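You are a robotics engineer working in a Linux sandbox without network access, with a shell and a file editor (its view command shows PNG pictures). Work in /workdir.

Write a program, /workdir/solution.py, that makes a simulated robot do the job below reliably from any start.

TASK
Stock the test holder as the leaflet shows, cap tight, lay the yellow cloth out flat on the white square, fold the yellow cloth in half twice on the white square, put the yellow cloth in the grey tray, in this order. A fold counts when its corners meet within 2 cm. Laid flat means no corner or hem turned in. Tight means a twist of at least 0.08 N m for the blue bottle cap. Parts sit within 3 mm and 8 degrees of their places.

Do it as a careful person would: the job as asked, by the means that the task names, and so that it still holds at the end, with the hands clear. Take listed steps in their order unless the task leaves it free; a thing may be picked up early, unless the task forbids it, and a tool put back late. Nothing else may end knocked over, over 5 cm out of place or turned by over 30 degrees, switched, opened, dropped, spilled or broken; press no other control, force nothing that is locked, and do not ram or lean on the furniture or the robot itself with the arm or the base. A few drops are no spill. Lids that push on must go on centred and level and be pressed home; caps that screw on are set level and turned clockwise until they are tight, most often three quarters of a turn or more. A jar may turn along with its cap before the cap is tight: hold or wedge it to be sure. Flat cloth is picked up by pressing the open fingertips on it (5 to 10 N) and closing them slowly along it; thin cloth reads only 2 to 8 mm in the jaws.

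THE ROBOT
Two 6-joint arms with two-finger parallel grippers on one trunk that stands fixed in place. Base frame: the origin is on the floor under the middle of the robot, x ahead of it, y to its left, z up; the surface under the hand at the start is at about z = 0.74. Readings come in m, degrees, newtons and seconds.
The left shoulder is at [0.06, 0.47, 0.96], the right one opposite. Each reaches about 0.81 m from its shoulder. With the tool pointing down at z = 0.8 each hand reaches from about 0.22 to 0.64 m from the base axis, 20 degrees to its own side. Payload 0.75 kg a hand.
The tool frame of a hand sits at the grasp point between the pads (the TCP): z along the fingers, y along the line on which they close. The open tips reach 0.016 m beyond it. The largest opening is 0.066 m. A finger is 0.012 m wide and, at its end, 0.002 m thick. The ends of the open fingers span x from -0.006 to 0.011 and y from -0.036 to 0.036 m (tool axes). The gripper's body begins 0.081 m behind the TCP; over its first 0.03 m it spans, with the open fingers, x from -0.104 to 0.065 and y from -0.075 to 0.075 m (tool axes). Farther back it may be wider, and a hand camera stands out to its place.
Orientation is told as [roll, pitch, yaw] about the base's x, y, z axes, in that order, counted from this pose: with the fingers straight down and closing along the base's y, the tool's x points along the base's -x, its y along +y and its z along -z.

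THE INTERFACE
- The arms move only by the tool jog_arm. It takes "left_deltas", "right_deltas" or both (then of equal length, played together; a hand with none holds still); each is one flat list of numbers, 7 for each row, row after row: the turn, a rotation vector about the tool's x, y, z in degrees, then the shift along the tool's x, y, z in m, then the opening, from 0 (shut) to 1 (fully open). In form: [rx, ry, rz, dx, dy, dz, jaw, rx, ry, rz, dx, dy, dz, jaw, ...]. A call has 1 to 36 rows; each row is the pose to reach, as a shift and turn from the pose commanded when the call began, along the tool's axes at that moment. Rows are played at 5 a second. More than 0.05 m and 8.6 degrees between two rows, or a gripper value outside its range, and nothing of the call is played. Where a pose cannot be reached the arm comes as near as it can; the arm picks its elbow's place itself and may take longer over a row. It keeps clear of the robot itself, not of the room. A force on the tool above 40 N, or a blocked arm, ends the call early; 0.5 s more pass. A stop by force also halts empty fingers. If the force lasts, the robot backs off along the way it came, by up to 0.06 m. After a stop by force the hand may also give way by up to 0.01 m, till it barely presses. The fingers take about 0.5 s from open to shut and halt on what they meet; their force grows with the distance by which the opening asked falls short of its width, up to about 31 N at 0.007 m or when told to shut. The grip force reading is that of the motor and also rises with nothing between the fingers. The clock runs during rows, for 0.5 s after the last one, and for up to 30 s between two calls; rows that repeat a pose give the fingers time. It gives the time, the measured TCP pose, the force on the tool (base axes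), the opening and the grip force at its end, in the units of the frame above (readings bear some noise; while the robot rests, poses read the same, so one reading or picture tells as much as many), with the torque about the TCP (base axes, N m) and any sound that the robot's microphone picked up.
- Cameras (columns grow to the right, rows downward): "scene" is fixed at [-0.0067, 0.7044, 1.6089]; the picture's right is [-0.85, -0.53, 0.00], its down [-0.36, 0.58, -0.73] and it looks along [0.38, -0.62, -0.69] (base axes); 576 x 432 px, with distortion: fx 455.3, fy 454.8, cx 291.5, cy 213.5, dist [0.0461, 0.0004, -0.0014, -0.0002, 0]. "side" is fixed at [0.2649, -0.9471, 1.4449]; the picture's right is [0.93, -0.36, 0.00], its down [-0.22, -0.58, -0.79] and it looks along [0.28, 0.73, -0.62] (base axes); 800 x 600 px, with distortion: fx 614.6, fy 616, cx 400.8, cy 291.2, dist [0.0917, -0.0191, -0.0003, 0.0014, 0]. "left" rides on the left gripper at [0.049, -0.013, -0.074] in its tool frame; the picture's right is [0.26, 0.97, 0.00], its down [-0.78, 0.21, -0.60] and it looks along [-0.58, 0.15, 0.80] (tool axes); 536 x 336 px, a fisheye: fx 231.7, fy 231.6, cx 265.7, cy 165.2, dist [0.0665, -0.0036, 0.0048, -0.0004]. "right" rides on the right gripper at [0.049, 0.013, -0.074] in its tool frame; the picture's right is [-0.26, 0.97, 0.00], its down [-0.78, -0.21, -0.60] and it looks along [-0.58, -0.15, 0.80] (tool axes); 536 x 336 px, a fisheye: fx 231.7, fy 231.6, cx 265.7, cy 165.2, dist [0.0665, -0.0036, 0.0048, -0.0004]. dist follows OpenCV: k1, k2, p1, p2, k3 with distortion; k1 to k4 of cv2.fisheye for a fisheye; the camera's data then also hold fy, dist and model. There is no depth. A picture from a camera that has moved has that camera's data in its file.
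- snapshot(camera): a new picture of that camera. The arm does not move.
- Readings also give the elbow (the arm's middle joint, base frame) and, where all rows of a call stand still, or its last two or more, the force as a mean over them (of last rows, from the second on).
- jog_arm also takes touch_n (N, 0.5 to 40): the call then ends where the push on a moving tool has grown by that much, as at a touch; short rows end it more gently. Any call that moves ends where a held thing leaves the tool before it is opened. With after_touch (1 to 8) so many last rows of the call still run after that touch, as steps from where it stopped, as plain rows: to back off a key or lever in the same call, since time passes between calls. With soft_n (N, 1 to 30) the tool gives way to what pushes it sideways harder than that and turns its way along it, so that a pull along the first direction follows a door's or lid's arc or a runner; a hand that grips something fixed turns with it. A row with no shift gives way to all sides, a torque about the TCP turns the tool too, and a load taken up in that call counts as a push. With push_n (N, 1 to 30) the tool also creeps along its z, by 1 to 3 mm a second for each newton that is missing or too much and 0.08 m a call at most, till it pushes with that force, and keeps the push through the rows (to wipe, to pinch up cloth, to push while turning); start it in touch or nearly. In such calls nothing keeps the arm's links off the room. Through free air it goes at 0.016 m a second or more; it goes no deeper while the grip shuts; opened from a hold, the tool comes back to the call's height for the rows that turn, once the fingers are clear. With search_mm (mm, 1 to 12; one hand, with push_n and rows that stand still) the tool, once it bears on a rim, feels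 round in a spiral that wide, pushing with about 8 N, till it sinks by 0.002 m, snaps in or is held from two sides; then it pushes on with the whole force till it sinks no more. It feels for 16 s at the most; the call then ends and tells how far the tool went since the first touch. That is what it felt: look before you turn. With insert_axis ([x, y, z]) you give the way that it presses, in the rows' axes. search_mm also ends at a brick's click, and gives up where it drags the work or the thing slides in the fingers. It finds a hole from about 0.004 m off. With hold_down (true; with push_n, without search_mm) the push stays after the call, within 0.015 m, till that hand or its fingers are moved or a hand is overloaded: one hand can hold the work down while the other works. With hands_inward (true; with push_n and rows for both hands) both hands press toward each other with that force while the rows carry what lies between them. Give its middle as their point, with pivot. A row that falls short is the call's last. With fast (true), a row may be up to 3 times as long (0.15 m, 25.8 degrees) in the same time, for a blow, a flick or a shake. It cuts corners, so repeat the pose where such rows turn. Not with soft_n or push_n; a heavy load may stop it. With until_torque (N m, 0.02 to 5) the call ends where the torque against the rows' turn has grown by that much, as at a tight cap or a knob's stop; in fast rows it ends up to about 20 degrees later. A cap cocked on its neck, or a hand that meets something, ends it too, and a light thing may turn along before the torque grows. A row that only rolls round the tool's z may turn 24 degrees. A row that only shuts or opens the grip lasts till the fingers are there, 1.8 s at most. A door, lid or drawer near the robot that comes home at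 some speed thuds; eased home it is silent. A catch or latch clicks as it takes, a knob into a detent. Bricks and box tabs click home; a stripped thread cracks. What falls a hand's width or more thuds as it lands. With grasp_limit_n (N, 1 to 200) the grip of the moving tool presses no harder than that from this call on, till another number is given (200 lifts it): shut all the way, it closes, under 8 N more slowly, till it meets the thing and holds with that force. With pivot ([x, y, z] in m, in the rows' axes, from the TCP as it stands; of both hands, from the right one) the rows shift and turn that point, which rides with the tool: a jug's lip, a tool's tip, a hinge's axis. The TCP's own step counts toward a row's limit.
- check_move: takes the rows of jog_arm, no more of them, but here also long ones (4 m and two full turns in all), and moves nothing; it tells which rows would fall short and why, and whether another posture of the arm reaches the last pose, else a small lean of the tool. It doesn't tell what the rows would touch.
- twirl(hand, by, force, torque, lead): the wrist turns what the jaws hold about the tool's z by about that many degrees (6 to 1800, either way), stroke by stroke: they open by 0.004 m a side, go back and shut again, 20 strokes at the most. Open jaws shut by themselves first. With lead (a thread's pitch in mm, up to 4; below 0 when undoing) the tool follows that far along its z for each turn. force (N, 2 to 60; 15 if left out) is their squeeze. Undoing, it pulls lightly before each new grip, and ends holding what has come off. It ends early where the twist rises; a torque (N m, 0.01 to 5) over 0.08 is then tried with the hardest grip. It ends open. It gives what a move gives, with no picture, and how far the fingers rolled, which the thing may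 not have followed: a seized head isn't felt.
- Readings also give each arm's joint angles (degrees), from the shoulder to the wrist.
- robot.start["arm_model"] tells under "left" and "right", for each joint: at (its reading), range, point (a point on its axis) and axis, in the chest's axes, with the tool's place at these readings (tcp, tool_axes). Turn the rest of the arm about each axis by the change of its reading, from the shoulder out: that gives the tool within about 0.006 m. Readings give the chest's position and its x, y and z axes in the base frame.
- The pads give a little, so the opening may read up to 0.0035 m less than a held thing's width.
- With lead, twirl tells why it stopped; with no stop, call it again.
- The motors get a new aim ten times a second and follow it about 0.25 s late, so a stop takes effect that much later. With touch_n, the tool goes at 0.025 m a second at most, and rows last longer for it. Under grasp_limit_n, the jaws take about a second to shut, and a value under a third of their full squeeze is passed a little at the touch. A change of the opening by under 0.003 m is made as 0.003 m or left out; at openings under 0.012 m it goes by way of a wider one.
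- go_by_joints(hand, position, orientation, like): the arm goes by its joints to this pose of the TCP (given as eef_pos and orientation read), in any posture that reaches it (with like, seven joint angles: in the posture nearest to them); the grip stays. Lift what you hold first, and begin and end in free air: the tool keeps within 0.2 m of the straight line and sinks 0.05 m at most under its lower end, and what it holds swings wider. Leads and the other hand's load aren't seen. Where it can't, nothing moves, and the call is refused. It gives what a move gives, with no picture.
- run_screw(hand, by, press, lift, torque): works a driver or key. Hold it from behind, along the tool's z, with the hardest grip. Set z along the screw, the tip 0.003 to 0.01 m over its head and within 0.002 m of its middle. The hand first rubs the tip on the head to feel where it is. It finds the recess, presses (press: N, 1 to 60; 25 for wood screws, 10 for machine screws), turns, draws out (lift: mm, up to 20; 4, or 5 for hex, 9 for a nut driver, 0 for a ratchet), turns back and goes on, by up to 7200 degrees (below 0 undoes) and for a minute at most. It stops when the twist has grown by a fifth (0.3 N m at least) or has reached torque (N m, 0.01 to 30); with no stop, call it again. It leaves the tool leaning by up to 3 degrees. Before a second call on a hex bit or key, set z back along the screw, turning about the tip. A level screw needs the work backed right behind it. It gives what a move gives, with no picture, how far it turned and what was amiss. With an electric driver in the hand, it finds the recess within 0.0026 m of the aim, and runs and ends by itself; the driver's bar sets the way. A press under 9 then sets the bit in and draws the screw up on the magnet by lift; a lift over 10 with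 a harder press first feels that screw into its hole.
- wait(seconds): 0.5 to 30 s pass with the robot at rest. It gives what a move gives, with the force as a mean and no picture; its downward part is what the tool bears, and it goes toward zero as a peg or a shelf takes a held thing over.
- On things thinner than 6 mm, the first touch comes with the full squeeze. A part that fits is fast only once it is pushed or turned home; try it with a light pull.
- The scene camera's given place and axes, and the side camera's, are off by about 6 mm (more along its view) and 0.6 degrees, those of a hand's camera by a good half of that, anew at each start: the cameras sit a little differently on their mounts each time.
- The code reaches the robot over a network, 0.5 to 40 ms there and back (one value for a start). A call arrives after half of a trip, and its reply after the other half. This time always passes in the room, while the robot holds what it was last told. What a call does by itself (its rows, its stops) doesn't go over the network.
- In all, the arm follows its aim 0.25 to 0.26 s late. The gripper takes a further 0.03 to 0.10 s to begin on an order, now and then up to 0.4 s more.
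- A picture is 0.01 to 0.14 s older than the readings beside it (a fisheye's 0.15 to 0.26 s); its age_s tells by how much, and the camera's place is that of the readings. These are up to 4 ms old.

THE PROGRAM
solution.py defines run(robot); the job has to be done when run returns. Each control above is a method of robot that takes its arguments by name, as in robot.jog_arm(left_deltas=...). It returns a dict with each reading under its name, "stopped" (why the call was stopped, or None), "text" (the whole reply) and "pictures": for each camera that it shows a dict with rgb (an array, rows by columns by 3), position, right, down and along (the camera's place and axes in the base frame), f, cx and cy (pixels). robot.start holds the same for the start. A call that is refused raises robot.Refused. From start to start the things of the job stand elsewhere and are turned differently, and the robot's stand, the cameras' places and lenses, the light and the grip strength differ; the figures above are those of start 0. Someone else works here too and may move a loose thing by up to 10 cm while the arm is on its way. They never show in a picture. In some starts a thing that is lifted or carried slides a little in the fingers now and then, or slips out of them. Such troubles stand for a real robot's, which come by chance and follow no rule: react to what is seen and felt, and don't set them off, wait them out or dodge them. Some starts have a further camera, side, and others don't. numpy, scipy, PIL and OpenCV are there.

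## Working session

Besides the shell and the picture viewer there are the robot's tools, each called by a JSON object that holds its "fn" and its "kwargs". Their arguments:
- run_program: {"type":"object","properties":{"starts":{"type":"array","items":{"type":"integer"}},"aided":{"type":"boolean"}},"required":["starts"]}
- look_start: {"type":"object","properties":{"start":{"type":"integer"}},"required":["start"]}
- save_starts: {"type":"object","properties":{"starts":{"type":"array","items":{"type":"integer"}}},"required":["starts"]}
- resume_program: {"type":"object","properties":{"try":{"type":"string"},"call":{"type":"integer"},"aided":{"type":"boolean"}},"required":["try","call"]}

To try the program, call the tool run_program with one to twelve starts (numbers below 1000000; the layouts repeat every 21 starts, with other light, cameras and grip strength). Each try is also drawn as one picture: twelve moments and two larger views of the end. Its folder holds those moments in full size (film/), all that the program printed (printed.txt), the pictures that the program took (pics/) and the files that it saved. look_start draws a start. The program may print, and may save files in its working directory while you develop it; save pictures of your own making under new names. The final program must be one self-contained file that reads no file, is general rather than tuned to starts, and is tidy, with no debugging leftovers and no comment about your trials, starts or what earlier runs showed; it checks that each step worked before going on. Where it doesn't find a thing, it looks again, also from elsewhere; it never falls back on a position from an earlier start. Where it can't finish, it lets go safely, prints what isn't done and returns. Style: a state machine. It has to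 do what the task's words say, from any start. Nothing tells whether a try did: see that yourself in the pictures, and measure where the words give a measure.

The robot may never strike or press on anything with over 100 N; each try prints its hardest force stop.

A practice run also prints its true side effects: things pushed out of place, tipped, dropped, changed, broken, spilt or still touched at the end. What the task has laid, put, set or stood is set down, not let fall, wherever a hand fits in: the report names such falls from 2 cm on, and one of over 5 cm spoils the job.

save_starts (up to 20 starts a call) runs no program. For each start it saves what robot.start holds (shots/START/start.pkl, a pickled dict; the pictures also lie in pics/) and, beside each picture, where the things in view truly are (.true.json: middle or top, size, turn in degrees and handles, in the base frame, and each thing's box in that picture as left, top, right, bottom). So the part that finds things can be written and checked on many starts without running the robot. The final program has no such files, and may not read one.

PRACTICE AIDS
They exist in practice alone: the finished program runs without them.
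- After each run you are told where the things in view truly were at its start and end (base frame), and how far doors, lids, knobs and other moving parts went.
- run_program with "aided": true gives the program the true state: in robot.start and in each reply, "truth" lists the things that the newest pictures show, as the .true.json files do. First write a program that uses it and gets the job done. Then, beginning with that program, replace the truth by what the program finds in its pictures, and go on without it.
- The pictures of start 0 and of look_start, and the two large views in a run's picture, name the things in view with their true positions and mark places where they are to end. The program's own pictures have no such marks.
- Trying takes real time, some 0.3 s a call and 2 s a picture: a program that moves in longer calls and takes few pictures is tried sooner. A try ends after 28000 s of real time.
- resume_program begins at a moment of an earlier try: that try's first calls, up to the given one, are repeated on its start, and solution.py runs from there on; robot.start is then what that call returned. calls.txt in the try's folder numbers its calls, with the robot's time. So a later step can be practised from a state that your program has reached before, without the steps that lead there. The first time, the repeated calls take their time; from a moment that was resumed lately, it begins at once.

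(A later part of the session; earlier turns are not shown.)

```bash
cd /workdir; python3 tools/clog.py 076_start200 076_start201 076_start202 076_start203 076_start204 076_start205 | cut -c1-330
```

```text
=== 076_start200
283 None 0.25 [426,-138] |T 0.27 top54 > Tow 0.6 t2.2
304 None 0.35 [471,69] |T 0.36 top43 > Lay 0.7 near [closing stopped [('stopped in row 9 (left hand): the held thing left t] [closing stopped [('stopped in row 4 (right hand): the held thing left ] t2.2,1.9 s0.164
336 None 0.52 [328,81] |T 0.52 top34 > Lay 1.4 far [closing stopped [('stopped in row 8 (right hand): the held thing left ] [closing stopped [('stopped in row 5 (right hand): the held thing left ] t2.4,1.8 s0.17
366 None 0.75 [474,43] |T 0.71 top30 > Lay 0.5 near t2.1,1.8 s0.242
394 None 0.83 [354,41] |T 0.81 top27 > Slide 0.3 pr[0,2,3] sh[3,8,0]
412 0 1.02 [438,70] |T 0.97 top11 > Slide 0.2 pr[0,2,3] sh[4,10,0] sh[0,2,0]
431 None 0.99 [486,118] |T 0.96 top14 > Slide 0.3 pr[0,0,2] sh[0,1,0]
449 None 1.01 [431,169] |T 0.98 top16 > Slide 0.2 pr[-2,2,3] sh[4,11,0] sh[0,2,0]
468 0 1.01 [439,176] |T 0.98 top10 [FirstFold 2.6 [('l',[440,294],90),('r',[432,57],90)] turn -90 way [ 0.] [edge [-6.5 -6.5 -6.5 -6.5 -6.5]] [edge [-9.5 -9.5 -9. -8. -7. ]] [closing stopped [('stopped in row 8 (left hand): the held thing left t] [closing stopped [('stopped in row 7 (left hand): the held thing left t] t1.6,1.6
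498 1 0.52 [434,123] -2 [263,259,257] [125,127,127] gaps [2,3,7,4] sq 136 |T 0.5 top12 d[5,9,254,257,258,260] [SecondFold 3.8 [('l',[332,178],88),('r',[329,83],88)] turn 0 way [ 1. ] [edge [-0.5 -0.5 0. 0.5]] [edge [0. 0. 0.5 0. 0. ]] [edge [ 0. -0.5 -1. -1.5 -1.5]] [edge [0.5 0. 0.5 0.5 1. ]] [felt [0.75 2.23] 0.9] shut2.421 [s
567 None 0.51 [430,123] |T 0.5 top21 d[23,31,226,248,249,272] > Lay 2.1 far [closing stopped [('stopped in row 9 (right hand): the held thing left ] t1.8,2.1 s0.249
598 None 0.53 [509,35] |T 0.5 top29 d[43,48,236,242,251,264] > Lay 0.3 near [closing stopped [('stopped in row 8 (left hand): the held thing left t] t1.6,1.6 s0.315
632 None 0.42 [295,41] |T 0.43 top24 d[27,197,221,222,225,351] > Tow 0.8 t2.2
653 None 0.39 [516,45] |T 0.4 top28 d[23,178,198,204,207,353] > Lay 3.2 far [closing stopped [('stopped in row 9 (left hand): the held thing left t] [closing stopped [('stopped in row 7 (right hand): the held thing left ] t2.5,2.1 s0.172
682 None 0.33 [529,62] |T 0.34 top31 d[21,173,190,213,224,313] > Lay 4.5 far t2.2,1.9 s0.14
708 None 0.31 [506,84] |T 0.32 top33 d[31,185,189,205,207,263] > Lay 6.3 near t2.2,4.6 s0.203
733 None 0.36 [289,33] |T 0.36 top35 d[42,177,185,186,226,267] > Tow 0.7 [closing stopped [('stopped in row 17 (left hand): the held thing left ] t2.2
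756 None 0.36 [516,52] |T 0.37 top35 d[26,181,190,194,211,289] > Lay 5.6 near [closing stopped [('stopped in row 10 (left hand): the held thing left ] t1.9,2.2 s0.208
784 None 0.36 [285,22] |T 0.37 top33 d[33,171,181,200,231,298] > Tow 0.7 t2.2
805 None 0.32 [507,60] |T 0.35 top33 d[43,177,177,179,180,216] > Lay 4.0 near [closing stopped [('stopped in row 9 (left hand): the held thing left t] [closing stopped [('stopped in row 7 (right hand): the held thing left ] t1.8,1.8 s0.274
842 None 0.4 [293,36] |T 0.41 top32 d[51,144,170,186,224,268] > Tow 0.7 t2.1
865 None 0.38 [512,51] |T 0.4 top34 d[31,164,173,181,207,273] > Lay 2.5 near [closing stopped [('stopped in row 9 (left hand): the held thing left t] [closing stopped [('stopped in row 4 (left hand): the held thing left t] t2.5,2.2 s0.207
897 None 0.32 [286,58] |T 0.32 top32 d[37,162,171,172,195,296] > Tow 0.8 t1.9
924 None 0.42 [489,11] |T 0.43 top31 d[46,180,193,213,218,304] > Lay 2.7 near [closing stopped [('stopped in row 17 (left hand): the held thing left ] t1.9,2.9 s0.266 [STOPPED] [END 938 1555.7]
=== 076_start201
295 None 0.26 [329,-16] |T 0.28 top61 > Tow 0.5 t2.0
316 None 0.64 [476,53] |T 0.64 top43 > Lay 3.4 near t2.3,2.4 s0.26
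345 None 0.54 [296,32] |T 0.54 top32 > Tow 2.0 far [closing stopped [('stopped in row 11 (left hand): the held thing left ] t2.0
374 None 0.71 [429,59] |T 0.71 top33 > Lay 0.7 near [closing stopped [('stopped in row 8 (right hand): the held thing left ] t2.2,2.2 s0.226
404 None 0.83 [351,44] |T 0.81 top23 > Slide 0.2 pr[-1,1,2] sh[1,3,0]
422 0 1.02 [416,74] |T 0.99 top15 > Slide 0.2 pr[0,0,2] sh[4,10,0] sh[1,6,0] sh[0,4,0]
442 None 0.92 [502,166] |T 0.9 top25 > Lay 0.0 near [closing stopped [('stopped in row 10 (right hand): the held thing left] [closing stopped [('stopped in row 3 (left hand): the held thing left t] [closing stopped [('stopped in row 4 (right hand): the held thing left ] t1.9,1.8 s0.23
474 None 0.81 [352,48] |T 0.78 top21 > Slide 0.3 pr[-1,1,2] sh[5,7,0]
492 None 1.0 [411,73] |T 0.97 top16 > Slide 0.2 pr[1,-1,2] sh[3,9,0] sh[0,5,0]
511 None 0.9 [501,162] |T 0.88 top26 > Lay 0.2 near [closing stopped [('stopped in row 9 (left hand): the held thing left t] t2.0,2.0 s0.231
543 None 0.86 [348,46] |T 0.83 top24 > Slide 0.3 pr[0,0,2] sh[5,10,0] sh[-2,4,0]
562 0 1.02 [419,71] |T 0.99 top12 > Slide 0.2 pr[-1,0,2] sh[3,11,0] sh[-1,1,0]
581 None 0.92 [512,172] |T 0.89 top24 > Lay 0.1 near t2.2,2.2 s0.24
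610 None 0.85 [349,43] |T 0.82 top22 > Slide 0.3 pr[-1,-1,2] sh[6,10,0] sh[-1,2,0]
629 0 1.02 [423,77] |T 0.98 top11 > Slide 0.2 pr[0,0,2] sh[3,13,0] sh[2,10,0] sh[2,7,0] sh[1,7,0]
650 None 0.92 [506,168] |T 0.89 top23 > Lay 0.2 near t2.2,2.0 s0.237
677 None 0.85 [349,40] |T 0.82 top22 > Slide 0.3 pr[-2,1,2] sh[5,10,0]
695 0 1.01 [410,61] |T 0.97 top14 > Slide 0.2 pr[0,-1,2] sh[3,10,0] sh[1,8,0] sh[-4,-11,0]
715 None 0.91 [514,169] |T 0.88 top24 > Lay 0.2 near t2.2,2.2 s0.237
742 None 0.85 [349,42] |T 0.82 top22 > Slide 0.3 pr[0,0,2] sh[4,8,0]
760 0 1.01 [401,58] |T 0.98 top14 > Slide 0.2 pr[0,0,2] sh[3,10,0] sh[0,6,0] sh[-3,-11,0]
780 None 0.91 [502,163] |T 0.88 top26 > Lay 0.2 near t2.2,1.9 s0.24
809 None 0.84 [352,44] |T 0.83 top21 > Slide 0.3 pr[1,0,2] sh[6,9,0] sh[0,5,0]
828 0 1.01 [419,72] |T 0.99 top16 > Slide 0.2 pr[-2,0,2] sh[3,10,0] sh[2,9,0] sh[2,9,0] sh[0,2,0]
849 None 0.91 [512,172] |T 0.88 top24 > Lay 0.3 near [closing stopped [('stopped in row 9 (left hand): the held thing left t] t2.2,2.2 s0.238
877 None 0.85 [348,43] |T 0.81 top22 > Slide 0.3 pr[0,1,2] sh[4,7,0]
895 0 1.02 [414,68] |T 0.98 top11 > Slide 0.2 pr[-1,-1,2] sh[4,10,0] sh[0,5,0]
914 None 0.91 [507,164] |T 0.88 top25 > Lay 0.1 near [closing stopped [('stopped in row 16 (left hand): the held thing left ] t2.2,2.0 s0.236
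942 None 0.84 [349,44] |T 0.81 top22 > Slide 0.2 pr[1,1,1] sh[4,8,0]
960 0 1.01 [413,66] |T 0.98 top9 > Slide 0.2 pr[1,1,2] sh[3,12,0] sh[2,11,0] sh[-5,-11,0]
980 None 0.91 [508,164] |T 0.88 top24 > Lay 0.1 near t2.2,2.2 s0.233
1005 None 0.84 [352,44] |T 0.83 top21 > Slide 0.3 pr[0,-1,2] sh[5,11,0] sh[3,9,0]
1024 0 1.02 [414,66] |T 0.98 top11 > Slide 0.2 pr[-1,1,2] sh[3,11,0] sh[1,6,0] sh[0,4,0]
1044 None 0.91 [510,165] |T 0.89 top24 > Lay 0.1 near t2.2,1.7 s0.24
1069 None 0.85 [350,44] |T 0.82 top21 > Slide 0.3 pr[0,1,2] sh[3,6,0]
1087 0 1.02 [411,67] |T 0.99 top16 > Slide 0.2 pr[1,-1,2] sh[3,9,0] sh[0,7,0] sh[-4,-10,0]
1107 None 0.91 [511,177] |T 0.89 top24 > Lay 0.2 near t2.2,2.0 s0.237
1134 None 0.85 [351,46] |T 0.83 top21 > Slide 0.3 pr[-1,0,2] sh[3,8,0]
1152 0 1.02 [415,73] |T 0.97 top16 > Slide 0.2 pr[0,0,2] sh[3,13,0] sh[-3,-6,0]
1171 None 0.91 [507,169] |T 0.88 top23 > Lay 0.2 near t2.3,2.0 s0.235 [Not done: lay the cloth out flat,fold the cloth twice,put the cloth in] [END 1188 1818.7]
=== 076_start202
264 None 0.27 [335,-184] |T 0.28 top57 > Tow 3.3 t2.0
285 None 0.48 [453,37] |T 0.46 top35 > Lay 0.4 near t2.2,2.2 s0.239
316 None 0.8 [356,30] |T 0.78 top25 > Slide 0.3 pr[0,0,2] sh[3,10,0]
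334 None 1.0 [441,60] |T 0.97 top9 > Slide 0.3 pr[-2,1,1] sh[0,1,0]
352 0 1.02 [435,70] |T 1.0 top10 [FirstFold 2.9 [('l',[430,187],92),('r',[437,-50],92)] turn -92 way [ 0] [edge [-8.5 -9. -8.5 -8.5 -8.5]] [edge [ -9.5 -9.5 -10. -10. -10. ]] t1.8,2.0
378 1 0.51 [439,98] -1 [265,262,265] [125,121,123] gaps [2,8,11,5] sq 135 |T 0.5 top14 d[9,13,248,255,257,264] [SecondFold 2.9 [('l',[336,152],89),('r',[336,57],89)] turn 0 way [ 1. ] [edge [3. 2.5 2.5 2.5]] [edge [-1.5 -1. -1. -1. -0.5]] [edge [2.5 2. 2. 1.5 0.5]] [edge [0.5 0.5 0.5 0.5 0.5]] [felt [-1.38 0.43] 1.4] shut0.775 [
412 None 0.27 [517,95] |T 0.26 top26 d[16,21,24,119,123,135] > Lay 0.9 near [closing stopped [('stopped in row 17 (left hand): the held thing left ] t2.4,2.2 s0.103 lead! [slipped] [spread: the left arm was stopped in row 1 (left hand): the force on th] FAUL!
441 None 0.26 [290,-14] |T 0.24 top52 d[5,6,39,40,42,44] > Tow 0.9 t2.4
462 None 0.27 [493,68] |T 0.3 top45 d[1,42,43,157,158,199] > Lay 2.9 near t2.0,4.6 [spread: the left arm was held back] FAUL!
488 None 0.2 [479,31] |T 0.23 top61 d[4,34,37,124,127,160] > Lay 3.6 near t2.4,3.7 s0.14
518 None 0.25 [287,10] |T 0.27 top38 d[21,46,49,149,164,194] > Tow 0.5 t3.1
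547 None 0.24 [502,55] |T 0.26 top44 d[28,44,46,183,208,215] > Lay 5.9 near t2.4,6.2 s0.121
571 None 0.2 [300,4] |T 0.22 top53 d[24,28,36,177,185,201] > Tow 0.6 t3.7
592 None 0.27 [522,66] |T 0.27 top61 d[46,86,114,126,168,193] > Lay 3.7 near [closing stopped [('stopped in row 13 (left hand): the held thing left ] [closing stopped [('stopped in row 4 (right hand): the held thing left ] t1.8,1.5 s0.219
628 None 0.41 [322,2] |T 0.42 top29 > Tow 0.4 t2.2
655 None 0.39 [507,36] |T 0.4 top28 d[48,115,155,198,207,304] > Lay 3.6 near [closing stopped [('stopped in row 8 (left hand): the held thing left t] [closing stopped [('stopped in row 9 (right hand): the held thing left ] t2.6,2.9 s0.199
688 None 0.32 [300,3] |T 0.34 top38 > Tow 0.4 t2.0
715 None 0.4 [502,31] |T 0.41 top39 > Lay 3.0 near [closing stopped [('stopped in row 16 (left hand): the held thing left ] t2.4,2.2 s0.182
746 None 0.5 [319,12] |T 0.5 top24 > Tow 0.6 t2.0
773 None 0.47 [498,53] |T 0.48 top21 > Lay 5.6 far t2.0,1.8 s0.196
801 None 0.54 [505,1] |T 0.53 top25 > Lay 1.3 near lead! t0.0,2.2 t2.0 s0.142
836 None 0.63 [348,55] |T 0.62 top33 > Lay 1.0 far t2.2,2.2 s0.198
863 None 0.66 [472,27] |T 0.64 top40 > Lay 0.4 near [closing stopped [('stopped in row 10 (left hand): the held thing left ] t2.2,2.2 s0.233
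892 None 0.8 [354,32] |T 0.77 top19 > Slide 0.3 pr[0,-1,1] sh[4,9,0]
910 None 0.98 [444,68] |T 0.92 top14 > Slide 0.2 pr[0,2,1] sh[0,0,0] [STOPPED] [END 916 1545.7]
=== 076_start203
422 None 0.25 [376,-24] |T 0.28 top58 > Tow 0.6 t1.9
445 None 0.29 [520,89] |T 0.29 top38 d[51,61,81,112,115,172] > Tow 0.2 t1.5
466 None 0.54 [422,16] |T 0.55 top45 > Lay 0.8 near [closing stopped [('stopped in row 8 (left hand): the held thing left t] t1.9,2.2 s0.219
495 None 0.8 [363,38] |T 0.78 top22 > Slide 0.3 pr[1,1,1] sh[3,6,0]
513 0 1.03 [425,66] |T 0.99 top8 > Slide 0.2 pr[0,1,0] sh[2,8,0] sh[-1,1,0]
532 0 1.02 [520,164] |T 1.0 top7 > Slide 0.4 pr[0,0,0] sh[-1,2,0]
550 None 0.96 [428,256] |T 0.94 top18 > Slide 0.2 pr[0,1,0] sh[-7,-5,0] sh[-2,0,0]
569 None 0.99 [425,251] |T 0.97 top12 > Slide 0.5 pr[-1,0,-1] sh[-1,1,0]
587 None 0.98 [418,259] |T 0.96 top12 > Slide 0.2 pr[-1,0,0] sh[-1,4,0]
605 0 1.0 [421,260] |T 0.98 top11 [FirstFold 4.8 [('l',[418,373],-90),('r',[420,138],82)] turn -90 way [ ] [edge [-10.5 -10.5 -10.5 -10. -10. ]] [edge [-5. -6.5 -7.5 -8. -8.5]] [closing stopped [('stopped in row 9 (left hand): the held thing left t] [closing stopped [('stopped in row 5 (left hand): the held thing left t] t1.9,1.
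635 1 0.52 [442,203] -6 [260,257,256] [136,126,129] gaps [6,13,9,7] sq 163 |T 0.53 top16 d[10,31,252,255,256,261] [SecondFold 2.9 [('l',[349,271],84),('r',[337,166],84)] turn 0 way [ 0.] [edge [3.5 3.5 3. 3. 3. ]] [edge [0.5 0.5 0.5 0.5 0.5]] [edge [9. 9. 8. 8. 8.]] [edge [2.5 2.5 2.5 2.5 2.5]] [felt [-1.12 -0.03] 0.3] shut3.045
693 None 0.5 [436,202] |T 0.5 top23 d[12,41,243,252,252,262] > Tow 2.3 t2.8
714 None 0.56 [431,57] |T 0.56 top26 > Lay 2.8 far t1.9,1.9 s0.214
740 None 0.8 [470,26] |T 0.78 top24 > Lay 0.4 near t2.2,1.9 s0.239
765 None 0.85 [358,45] |T 0.82 top16 > Slide 0.3 pr[-1,1,0] sh[3,7,0]
783 0 1.02 [420,69] |T 0.98 top9 > Slide 0.2 pr[-1,2,0] sh[2,7,0] sh[1,6,0] sh[-4,-9,0]
803 None 0.98 [506,156] |T 0.95 top11 > Slide 0.4 pr[0,1,0] sh[0,1,0]
821 0 1.03 [413,244] |T 1.0 top9 > Slide 0.2 pr[0,0,0] sh[1,6,0] sh[1,6,0] sh[1,6,0] sh[1,6,0]
842 0 1.01 [420,250] |T 0.99 top9 > Slide 0.5 pr[0,1,-1] sh[-2,2,0]
860 0 1.02 [416,254] |T 0.99 top9 > Slide 0.2 pr[-1,1,0] sh[1,7,0] sh[1,7,0] sh[1,7,0] sh[-1,2,0]
881 None 1.0 [428,266] |T 0.98 top9 > Slide 0.5 pr[-1,1,-1] sh[-1,2,0]
899 0 1.02 [423,270] |T 0.98 top9 [FirstFold 5.4 [('l',[425,388],-92),('r',[417,149],80)] turn -88 way [ ] [edge [-8. -8. -8. -8. -8.]] [edge [-4. -4.5 -5. -6. -7. ]] t2.2,1.9
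925 1 0.5 [437,190] 3 [262,259,259] [117,121,123] gaps [6,10,3,11] sq 167 |T 0.5 top18 d[8,13,253,258,258,264] [SecondFold 3.4 [('l',[329,233],93),('r',[336,147],93)] turn 0 way [0.9] [edge [2.5 2. 2. 1.5]] [edge [0.5 0.5 0.5 0.5 0. ]] [edge [14.5]] [edge [2.5 2.5 2.5 3. 3.5]] [felt [-1.41 0.11] 1.0] shut3.098 [scraped [('l',0.0
981 None 0.49 [434,187] |T 0.51 top19 d[27,37,217,235,253,272] > Tow 1.6 t2.2
1002 None 0.48 [456,41] |T 0.47 top28 d[41,60,187,222,237,269] > Lay 0.5 near t2.2,1.9 s0.309
1031 None 0.34 [285,37] |T 0.34 top25 > Tow 0.6 t1.9
1052 None 0.7 [451,35] |T 0.68 top31 > Lay 1.4 near [closing stopped [('stopped in row 10 (left hand): the held thing left ] [closing stopped [('stopped in row 3 (right hand): the held thing left ] t1.9,2.2 s0.233
1083 None 0.81 [344,52] |T 0.77 top22 > Slide 0.4 pr[0,1,0] sh[2,5,0]
1101 None 1.0 [425,97] |T 0.95 top16 > Slide 0.2 pr[0,0,0] sh[2,9,0] sh[-1,1,0]
1120 None 0.98 [504,177] |T 0.94 top15 > Slide 0.4 pr[0,1,0] sh[-1,2,0]
1138 0 1.02 [421,260] |T 0.99 top10 [FirstFold 5.0 [('l',[420,378],-90),('r',[417,139],82)] turn -90 way [ ] [edge [-9.5 -9.5 -9.5 -9.5 -9.5]] [edge [-4. -3. -3.5 -4. -5.5]] t1.9,1.5
1164 None 0.52 [439,191] |T 0.52 top21 d[25,29,230,252,256,277] > Tow 1.9 t0.0 t1.9 [STOPPED] [END 1178 1857.5]
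=== 076_start204
297 None 0.26 [356,-30] |T 0.29 top58 > Tow 0.8 t1.9
324 None 0.64 [476,58] |T 0.62 top31 > Lay 4.0 near [closing stopped [('stopped in row 14 (right hand): the held thing left] t1.9,0.0 t1.7 s0.203
360 None 0.76 [349,31] |T 0.75 top31 > Slide 0.3 pr[-1,2,4] sh[1,3,0]
378 0 1.02 [415,57] |T 1.0 top7 > Slide 0.2 pr[-1,0,3] sh[2,5,0] sh[0,0,0]
397 None 0.99 [501,143] |T 0.97 top9 > Slide 0.2 pr[-2,1,3] sh[3,8,0] sh[0,0,0]
416 None 0.99 [515,158] |T 0.98 top10 > Slide 0.4 pr[0,0,2] sh[2,-1,0]
434 None 1.0 [414,256] |T 0.99 top7 > Slide 0.2 pr[0,0,2] sh[-1,4,0]
452 None 0.99 [422,262] |T 0.99 top7 > Slide 0.5 pr[-2,2,2] sh[3,0,0]
470 0 1.0 [417,267] |T 1.0 top7 [FirstFold 5.4 [('l',[418,381],-92),('r',[412,148],80)] turn -88 way [ ] [edge [-15.5 -15.5 -15.5 -15.5 -15.5]] [edge [-10. -9.5 -10. -10.5 -11. ]] [closing stopped [('stopped in row 8 (left hand): the held thing left t] [closing stopped [('stopped in row 4 (left hand): the held thing left t] t1.9
501 1 0.5 [429,198] -2 [264,261,261] [119,121,125] gaps [8,6,8,7] sq 159 |T 0.51 top12 d[11,11,250,258,259,267] [the hands find no way to fold the cloth again] > Tow 1.9 t2.2
522 1 0.52 [425,54] 32 [126,128,123] [258,257,261] gaps [11,14,10,8] sq 383 |T 0.52 top19 d[18,20,242,250,258,266] > Lay 2.2 far [closing stopped [('stopped in row 15 (right hand): the held thing left] t1.9,2.2 s0.231
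550 None 0.79 [464,29] |T 0.78 top28 > Lay 0.2 near t1.9,1.9 s0.245
577 None 0.82 [350,40] |T 0.81 top20 > Slide 0.3 pr[0,0,3] sh[4,9,0]
595 None 1.03 [416,68] |T 0.99 top13 > Slide 0.2 pr[-2,2,3] sh[1,6,0] sh[-1,-1,0]
614 None 1.0 [514,160] |T 0.97 top12 > Slide 0.4 pr[-1,1,2] sh[-2,1,0]
632 None 0.99 [416,260] |T 0.98 top14 > Slide 0.2 pr[-1,1,3] sh[-8,-4,0] sh[-8,-4,0] sh[-7,-3,0] sh[0,2,0]
653 0 1.0 [415,256] |T 1.0 top13 > Slide 0.6 pr[-3,1,2] sh[3,-2,0]
671 0 1.0 [410,262] |T 1.0 top13 > Slide 0.2 pr[-1,1,2] sh[1,5,0]
689 None 0.99 [417,266] |T 1.0 top12 > Slide 0.6 pr[-4,2,2] sh[1,0,0]
707 0 1.0 [414,270] |T 1.0 top13 [FirstFold 5.7 [('l',[417,385],-93),('r',[405,156],79)] turn -87 way [ ] [edge [-15. -14.5 -14.5 -14.5 -14. ]] [edge [-15.5 -15.5 -16. -16. -16. ]] t1.7,1.9
733 None 0.49 [430,185] |T 0.5 top23 d[17,23,237,253,256,272] > Tow 1.9 t1.7
754 None 0.53 [436,78] |T 0.53 top32 d[45,77,210,225,254,265] > Lay 3.6 far t1.9,0.0 [closing stopped [('stopped in row 20 (right hand): the held thing left] t0.0 [spread: the fingers did not get hold of the cloth] FAUL!
785 None 0.54 [441,76] |T 0.54 top29 d[40,104,215,244,255,282] > Lay 1.4 near t2.4,2.4 s0.247
813 None 0.46 [294,40] |T 0.45 top38 > Tow 0.8 t1.9
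834 None 0.45 [477,60] |T 0.45 top32 > Lay 3.3 near t2.9,10.6 s0.242
863 None 0.47 [307,38] |T 0.46 top30 > Tow 0.7 t1.4
884 None 0.46 [476,66] |T 0.47 top30 > Lay 2.6 near [closing stopped [('stopped in row 11 (left hand): the held thing left ] t1.9,2.4 s0.249
913 None 0.45 [292,37] |T 0.45 top28 > Tow 0.9 t1.9
936 None 0.44 [477,64] |T 0.44 top30 > Lay 3.5 near [closing stopped [('stopped in row 13 (right hand): the held thing left] t2.2,3.1 s0.232
967 None 0.31 [289,33] |T 0.32 top31 d[46,109,189,222,232,266] > Tow 1.0 [closing stopped [('stopped in row 12 (left hand): the held thing left ] t0.0 [closing stopped [('stopped in row 19 (left hand): the held thing left ] t0.0 [spread: the fingers did not get hold of the cloth] FAUL!
996 None 0.3 [298,22] |T 0.31 top32 d[45,108,176,202,218,247] > Tow 2.2 t2.6
1017 None 0.29 [488,57] |T 0.29 top39 d[21,102,176,182,194,195] > Lay 4.2 far t9.6,0.0 t2.2 s0.221
1049 None 0.56 [521,34] |T 0.52 top39 > Lay 0.9 near [closing stopped [('stopped in row 10 (right hand): the held thing left] [closing stopped [('stopped in row 4 (left hand): the held thing left t] t1.9,1.9 s0.154
1078 None 0.74 [351,66] |T 0.72 top30 [STOPPED] [END 1078 1721.6]
=== 076_start205
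335 None 0.37 [442,-135] |T 0.37 top57 > Tow 1.0 t3.1
356 None 0.4 [466,88] |T 0.39 top47 > Lay 1.7 near [closing stopped [('stopped in row 12 (right hand): the held thing left] t0.3,2.0 [closing stopped [('stopped in row 10 (left hand): the held thing left ] t2.1 s0.186
392 None 0.52 [316,55] |T 0.51 top43 > Tow 0.8 far t2.4
413 None 0.75 [432,-1] |T 0.72 top28 > Lay 0.6 near [closing stopped [('stopped in row 9 (right hand): the held thing left ] t1.9,2.0 s0.24
445 None 0.83 [362,43] |T 0.8 top23 > Slide 0.3 pr[1,1,2] sh[4,10,0]
463 None 1.01 [448,78] |T 0.97 top15 > Slide 0.2 pr[0,1,3] sh[3,11,0] sh[0,5,0]
482 None 1.0 [468,96] |T 0.95 top11 > Slide 0.2 pr[-1,1,1] sh[2,0,0]
500 0 1.05 [449,113] |T 1.0 top7 > Slide 0.3 pr[0,1,1] sh[0,0,0]
518 0 1.05 [439,123] |T 1.0 top8 [FirstFold 2.9 [('l',[433,244],92),('r',[439,3],92)] turn -92 way [ 0. ] [edge [-8. -8. -7.5 -7.5 -7.5]] [edge [-10. -10. -10. -10. -10.]] [closing stopped [('stopped in row 9 (left hand): the held thing left t] t1.6,1.8
547 1 0.52 [441,100] -2 [263,261,261] [123,126,129] gaps [6,3,6,8] sq 135 |T 0.52 top10 d[9,10,250,255,258,263] [SecondFold 3.2 [('l',[335,154],88),('r',[336,61],88)] turn 0 way [ 1. ] [edge [1. 0.5 0.5 0.5]] [edge [ 1. 1. 0.5 0. -0.5]] [edge [-2.5 -2.5 -2.5 -2.5 -3. ]] [edge [1. 1. 1. 1. 1.]] [felt [-1.35 0.75] 1.9] shut-1.224 
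617 2 0.26 [509,104] 7 [129,128,132] [132,128,125] gaps [7,6,11,18] sq 141 |T 0.25 top27 d[12,13,21,130,130,132] > Lay 1.2 near [closing stopped [('stopped in row 17 (left hand): the held thing left ] t2.0,3.3 s0.119 lead! [slipped]
648 None 0.33 [347,132] |T 0.33 top31 d[34,78,79,127,174,192] > Tow 1.1 t2.7
675 None 0.33 [499,-5] |T 0.32 top33 d[51,66,86,141,178,194] > Tow 0.4 t2.0
702 None 0.35 [415,71] |T 0.35 top34 d[53,54,82,145,196,196] > Tow 0.6 t0.0 t1.9
728 None 0.41 [485,165] |T 0.41 top40 d[40,160,161,162,169,187] > Tow 0.9 t2.0
749 None 0.42 [453,9] |T 0.42 top35 d[47,181,183,204,211,213] > Lay 1.5 near [closing stopped [('stopped in row 11 (left hand): the held thing left ] t1.8,1.9 s0.227
781 None 0.7 [336,30] |T 0.68 top21 > Lay 1.1 far t2.0,2.0 s0.235
806 None 0.82 [474,36] |T 0.79 top25 > Lay 0.5 near t1.6,2.1 s0.238
833 None 0.81 [363,39] |T 0.79 top24 > Slide 0.3 pr[-1,2,2] sh[2,7,0]
851 None 1.0 [444,71] |T 0.95 top12 > Slide 0.2 pr[-1,-1,3] sh[4,9,0] sh[4,9,0] sh[4,9,0] sh[2,5,0]
872 None 0.97 [470,101] |T 0.93 top18 > Slide 0.2 pr[-2,1,1] sh[2,0,0]
890 0 1.05 [453,113] |T 1.0 top8 [FirstFold 2.9 [('l',[447,233],-88),('r',[453,-9],92)] turn -92 way [ 0] [edge [-6.5 -6.5 -7. -7. -7.5]] [edge [-6.5 -7. -7.5 -8. -8. ]] [closing stopped [('stopped in row 16 (left hand): the held thing left ] t1.9,1.9
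919 1 0.52 [441,101] -1 [263,259,263] [127,129,127] gaps [3,4,8,8] sq 132 |T 0.52 top9 d[8,10,250,256,256,262] [SecondFold 3.1 [('l',[338,155],89),('r',[336,58],89)] turn 0 way [ 1. ] [edge [1.5 1.5 2. 1.5]] [edge [-0.5 -0.5 -1. -1. -1.5]] [edge [-1.5 -2. -2. -2. -2. ]] [edge [0.5 0.5 1. 1. 1.5]] [felt [-1.35 0.71] 1.8] [closing
980 None 0.27 [516,106] |T 0.27 top23 d[7,11,16,17,22,29] > Lay 1.2 near t1.8,2.9 s0.117
1007 None 0.27 [321,30] |T 0.28 top32 d[15,29,39,61,71,76] > Tow 0.7 t1.6 [STOPPED] [END 1018 1638.1]
```

```bash
cd /workdir; ls; ls runs | tail -5; wc -l src/*.py; cat exp/stop.txt
```

```text
__pycache__
cal
exp
lib.py
pics
runs
shots
solution.py
src
start0
tools
view
076_start207
076_start208
076_start209
076_start210
076_start211
   179 src/a_geometry.py
   310 src/b_arm.py
   237 src/c_views.py
   207 src/d_shapes.py
   328 src/e_scene.py
   249 src/f_room.py
   183 src/g_parts.py
   231 src/h_stock.py
   950 src/i_cloth.py
   232 src/j_job.py
  3106 total
minutes()>61
```

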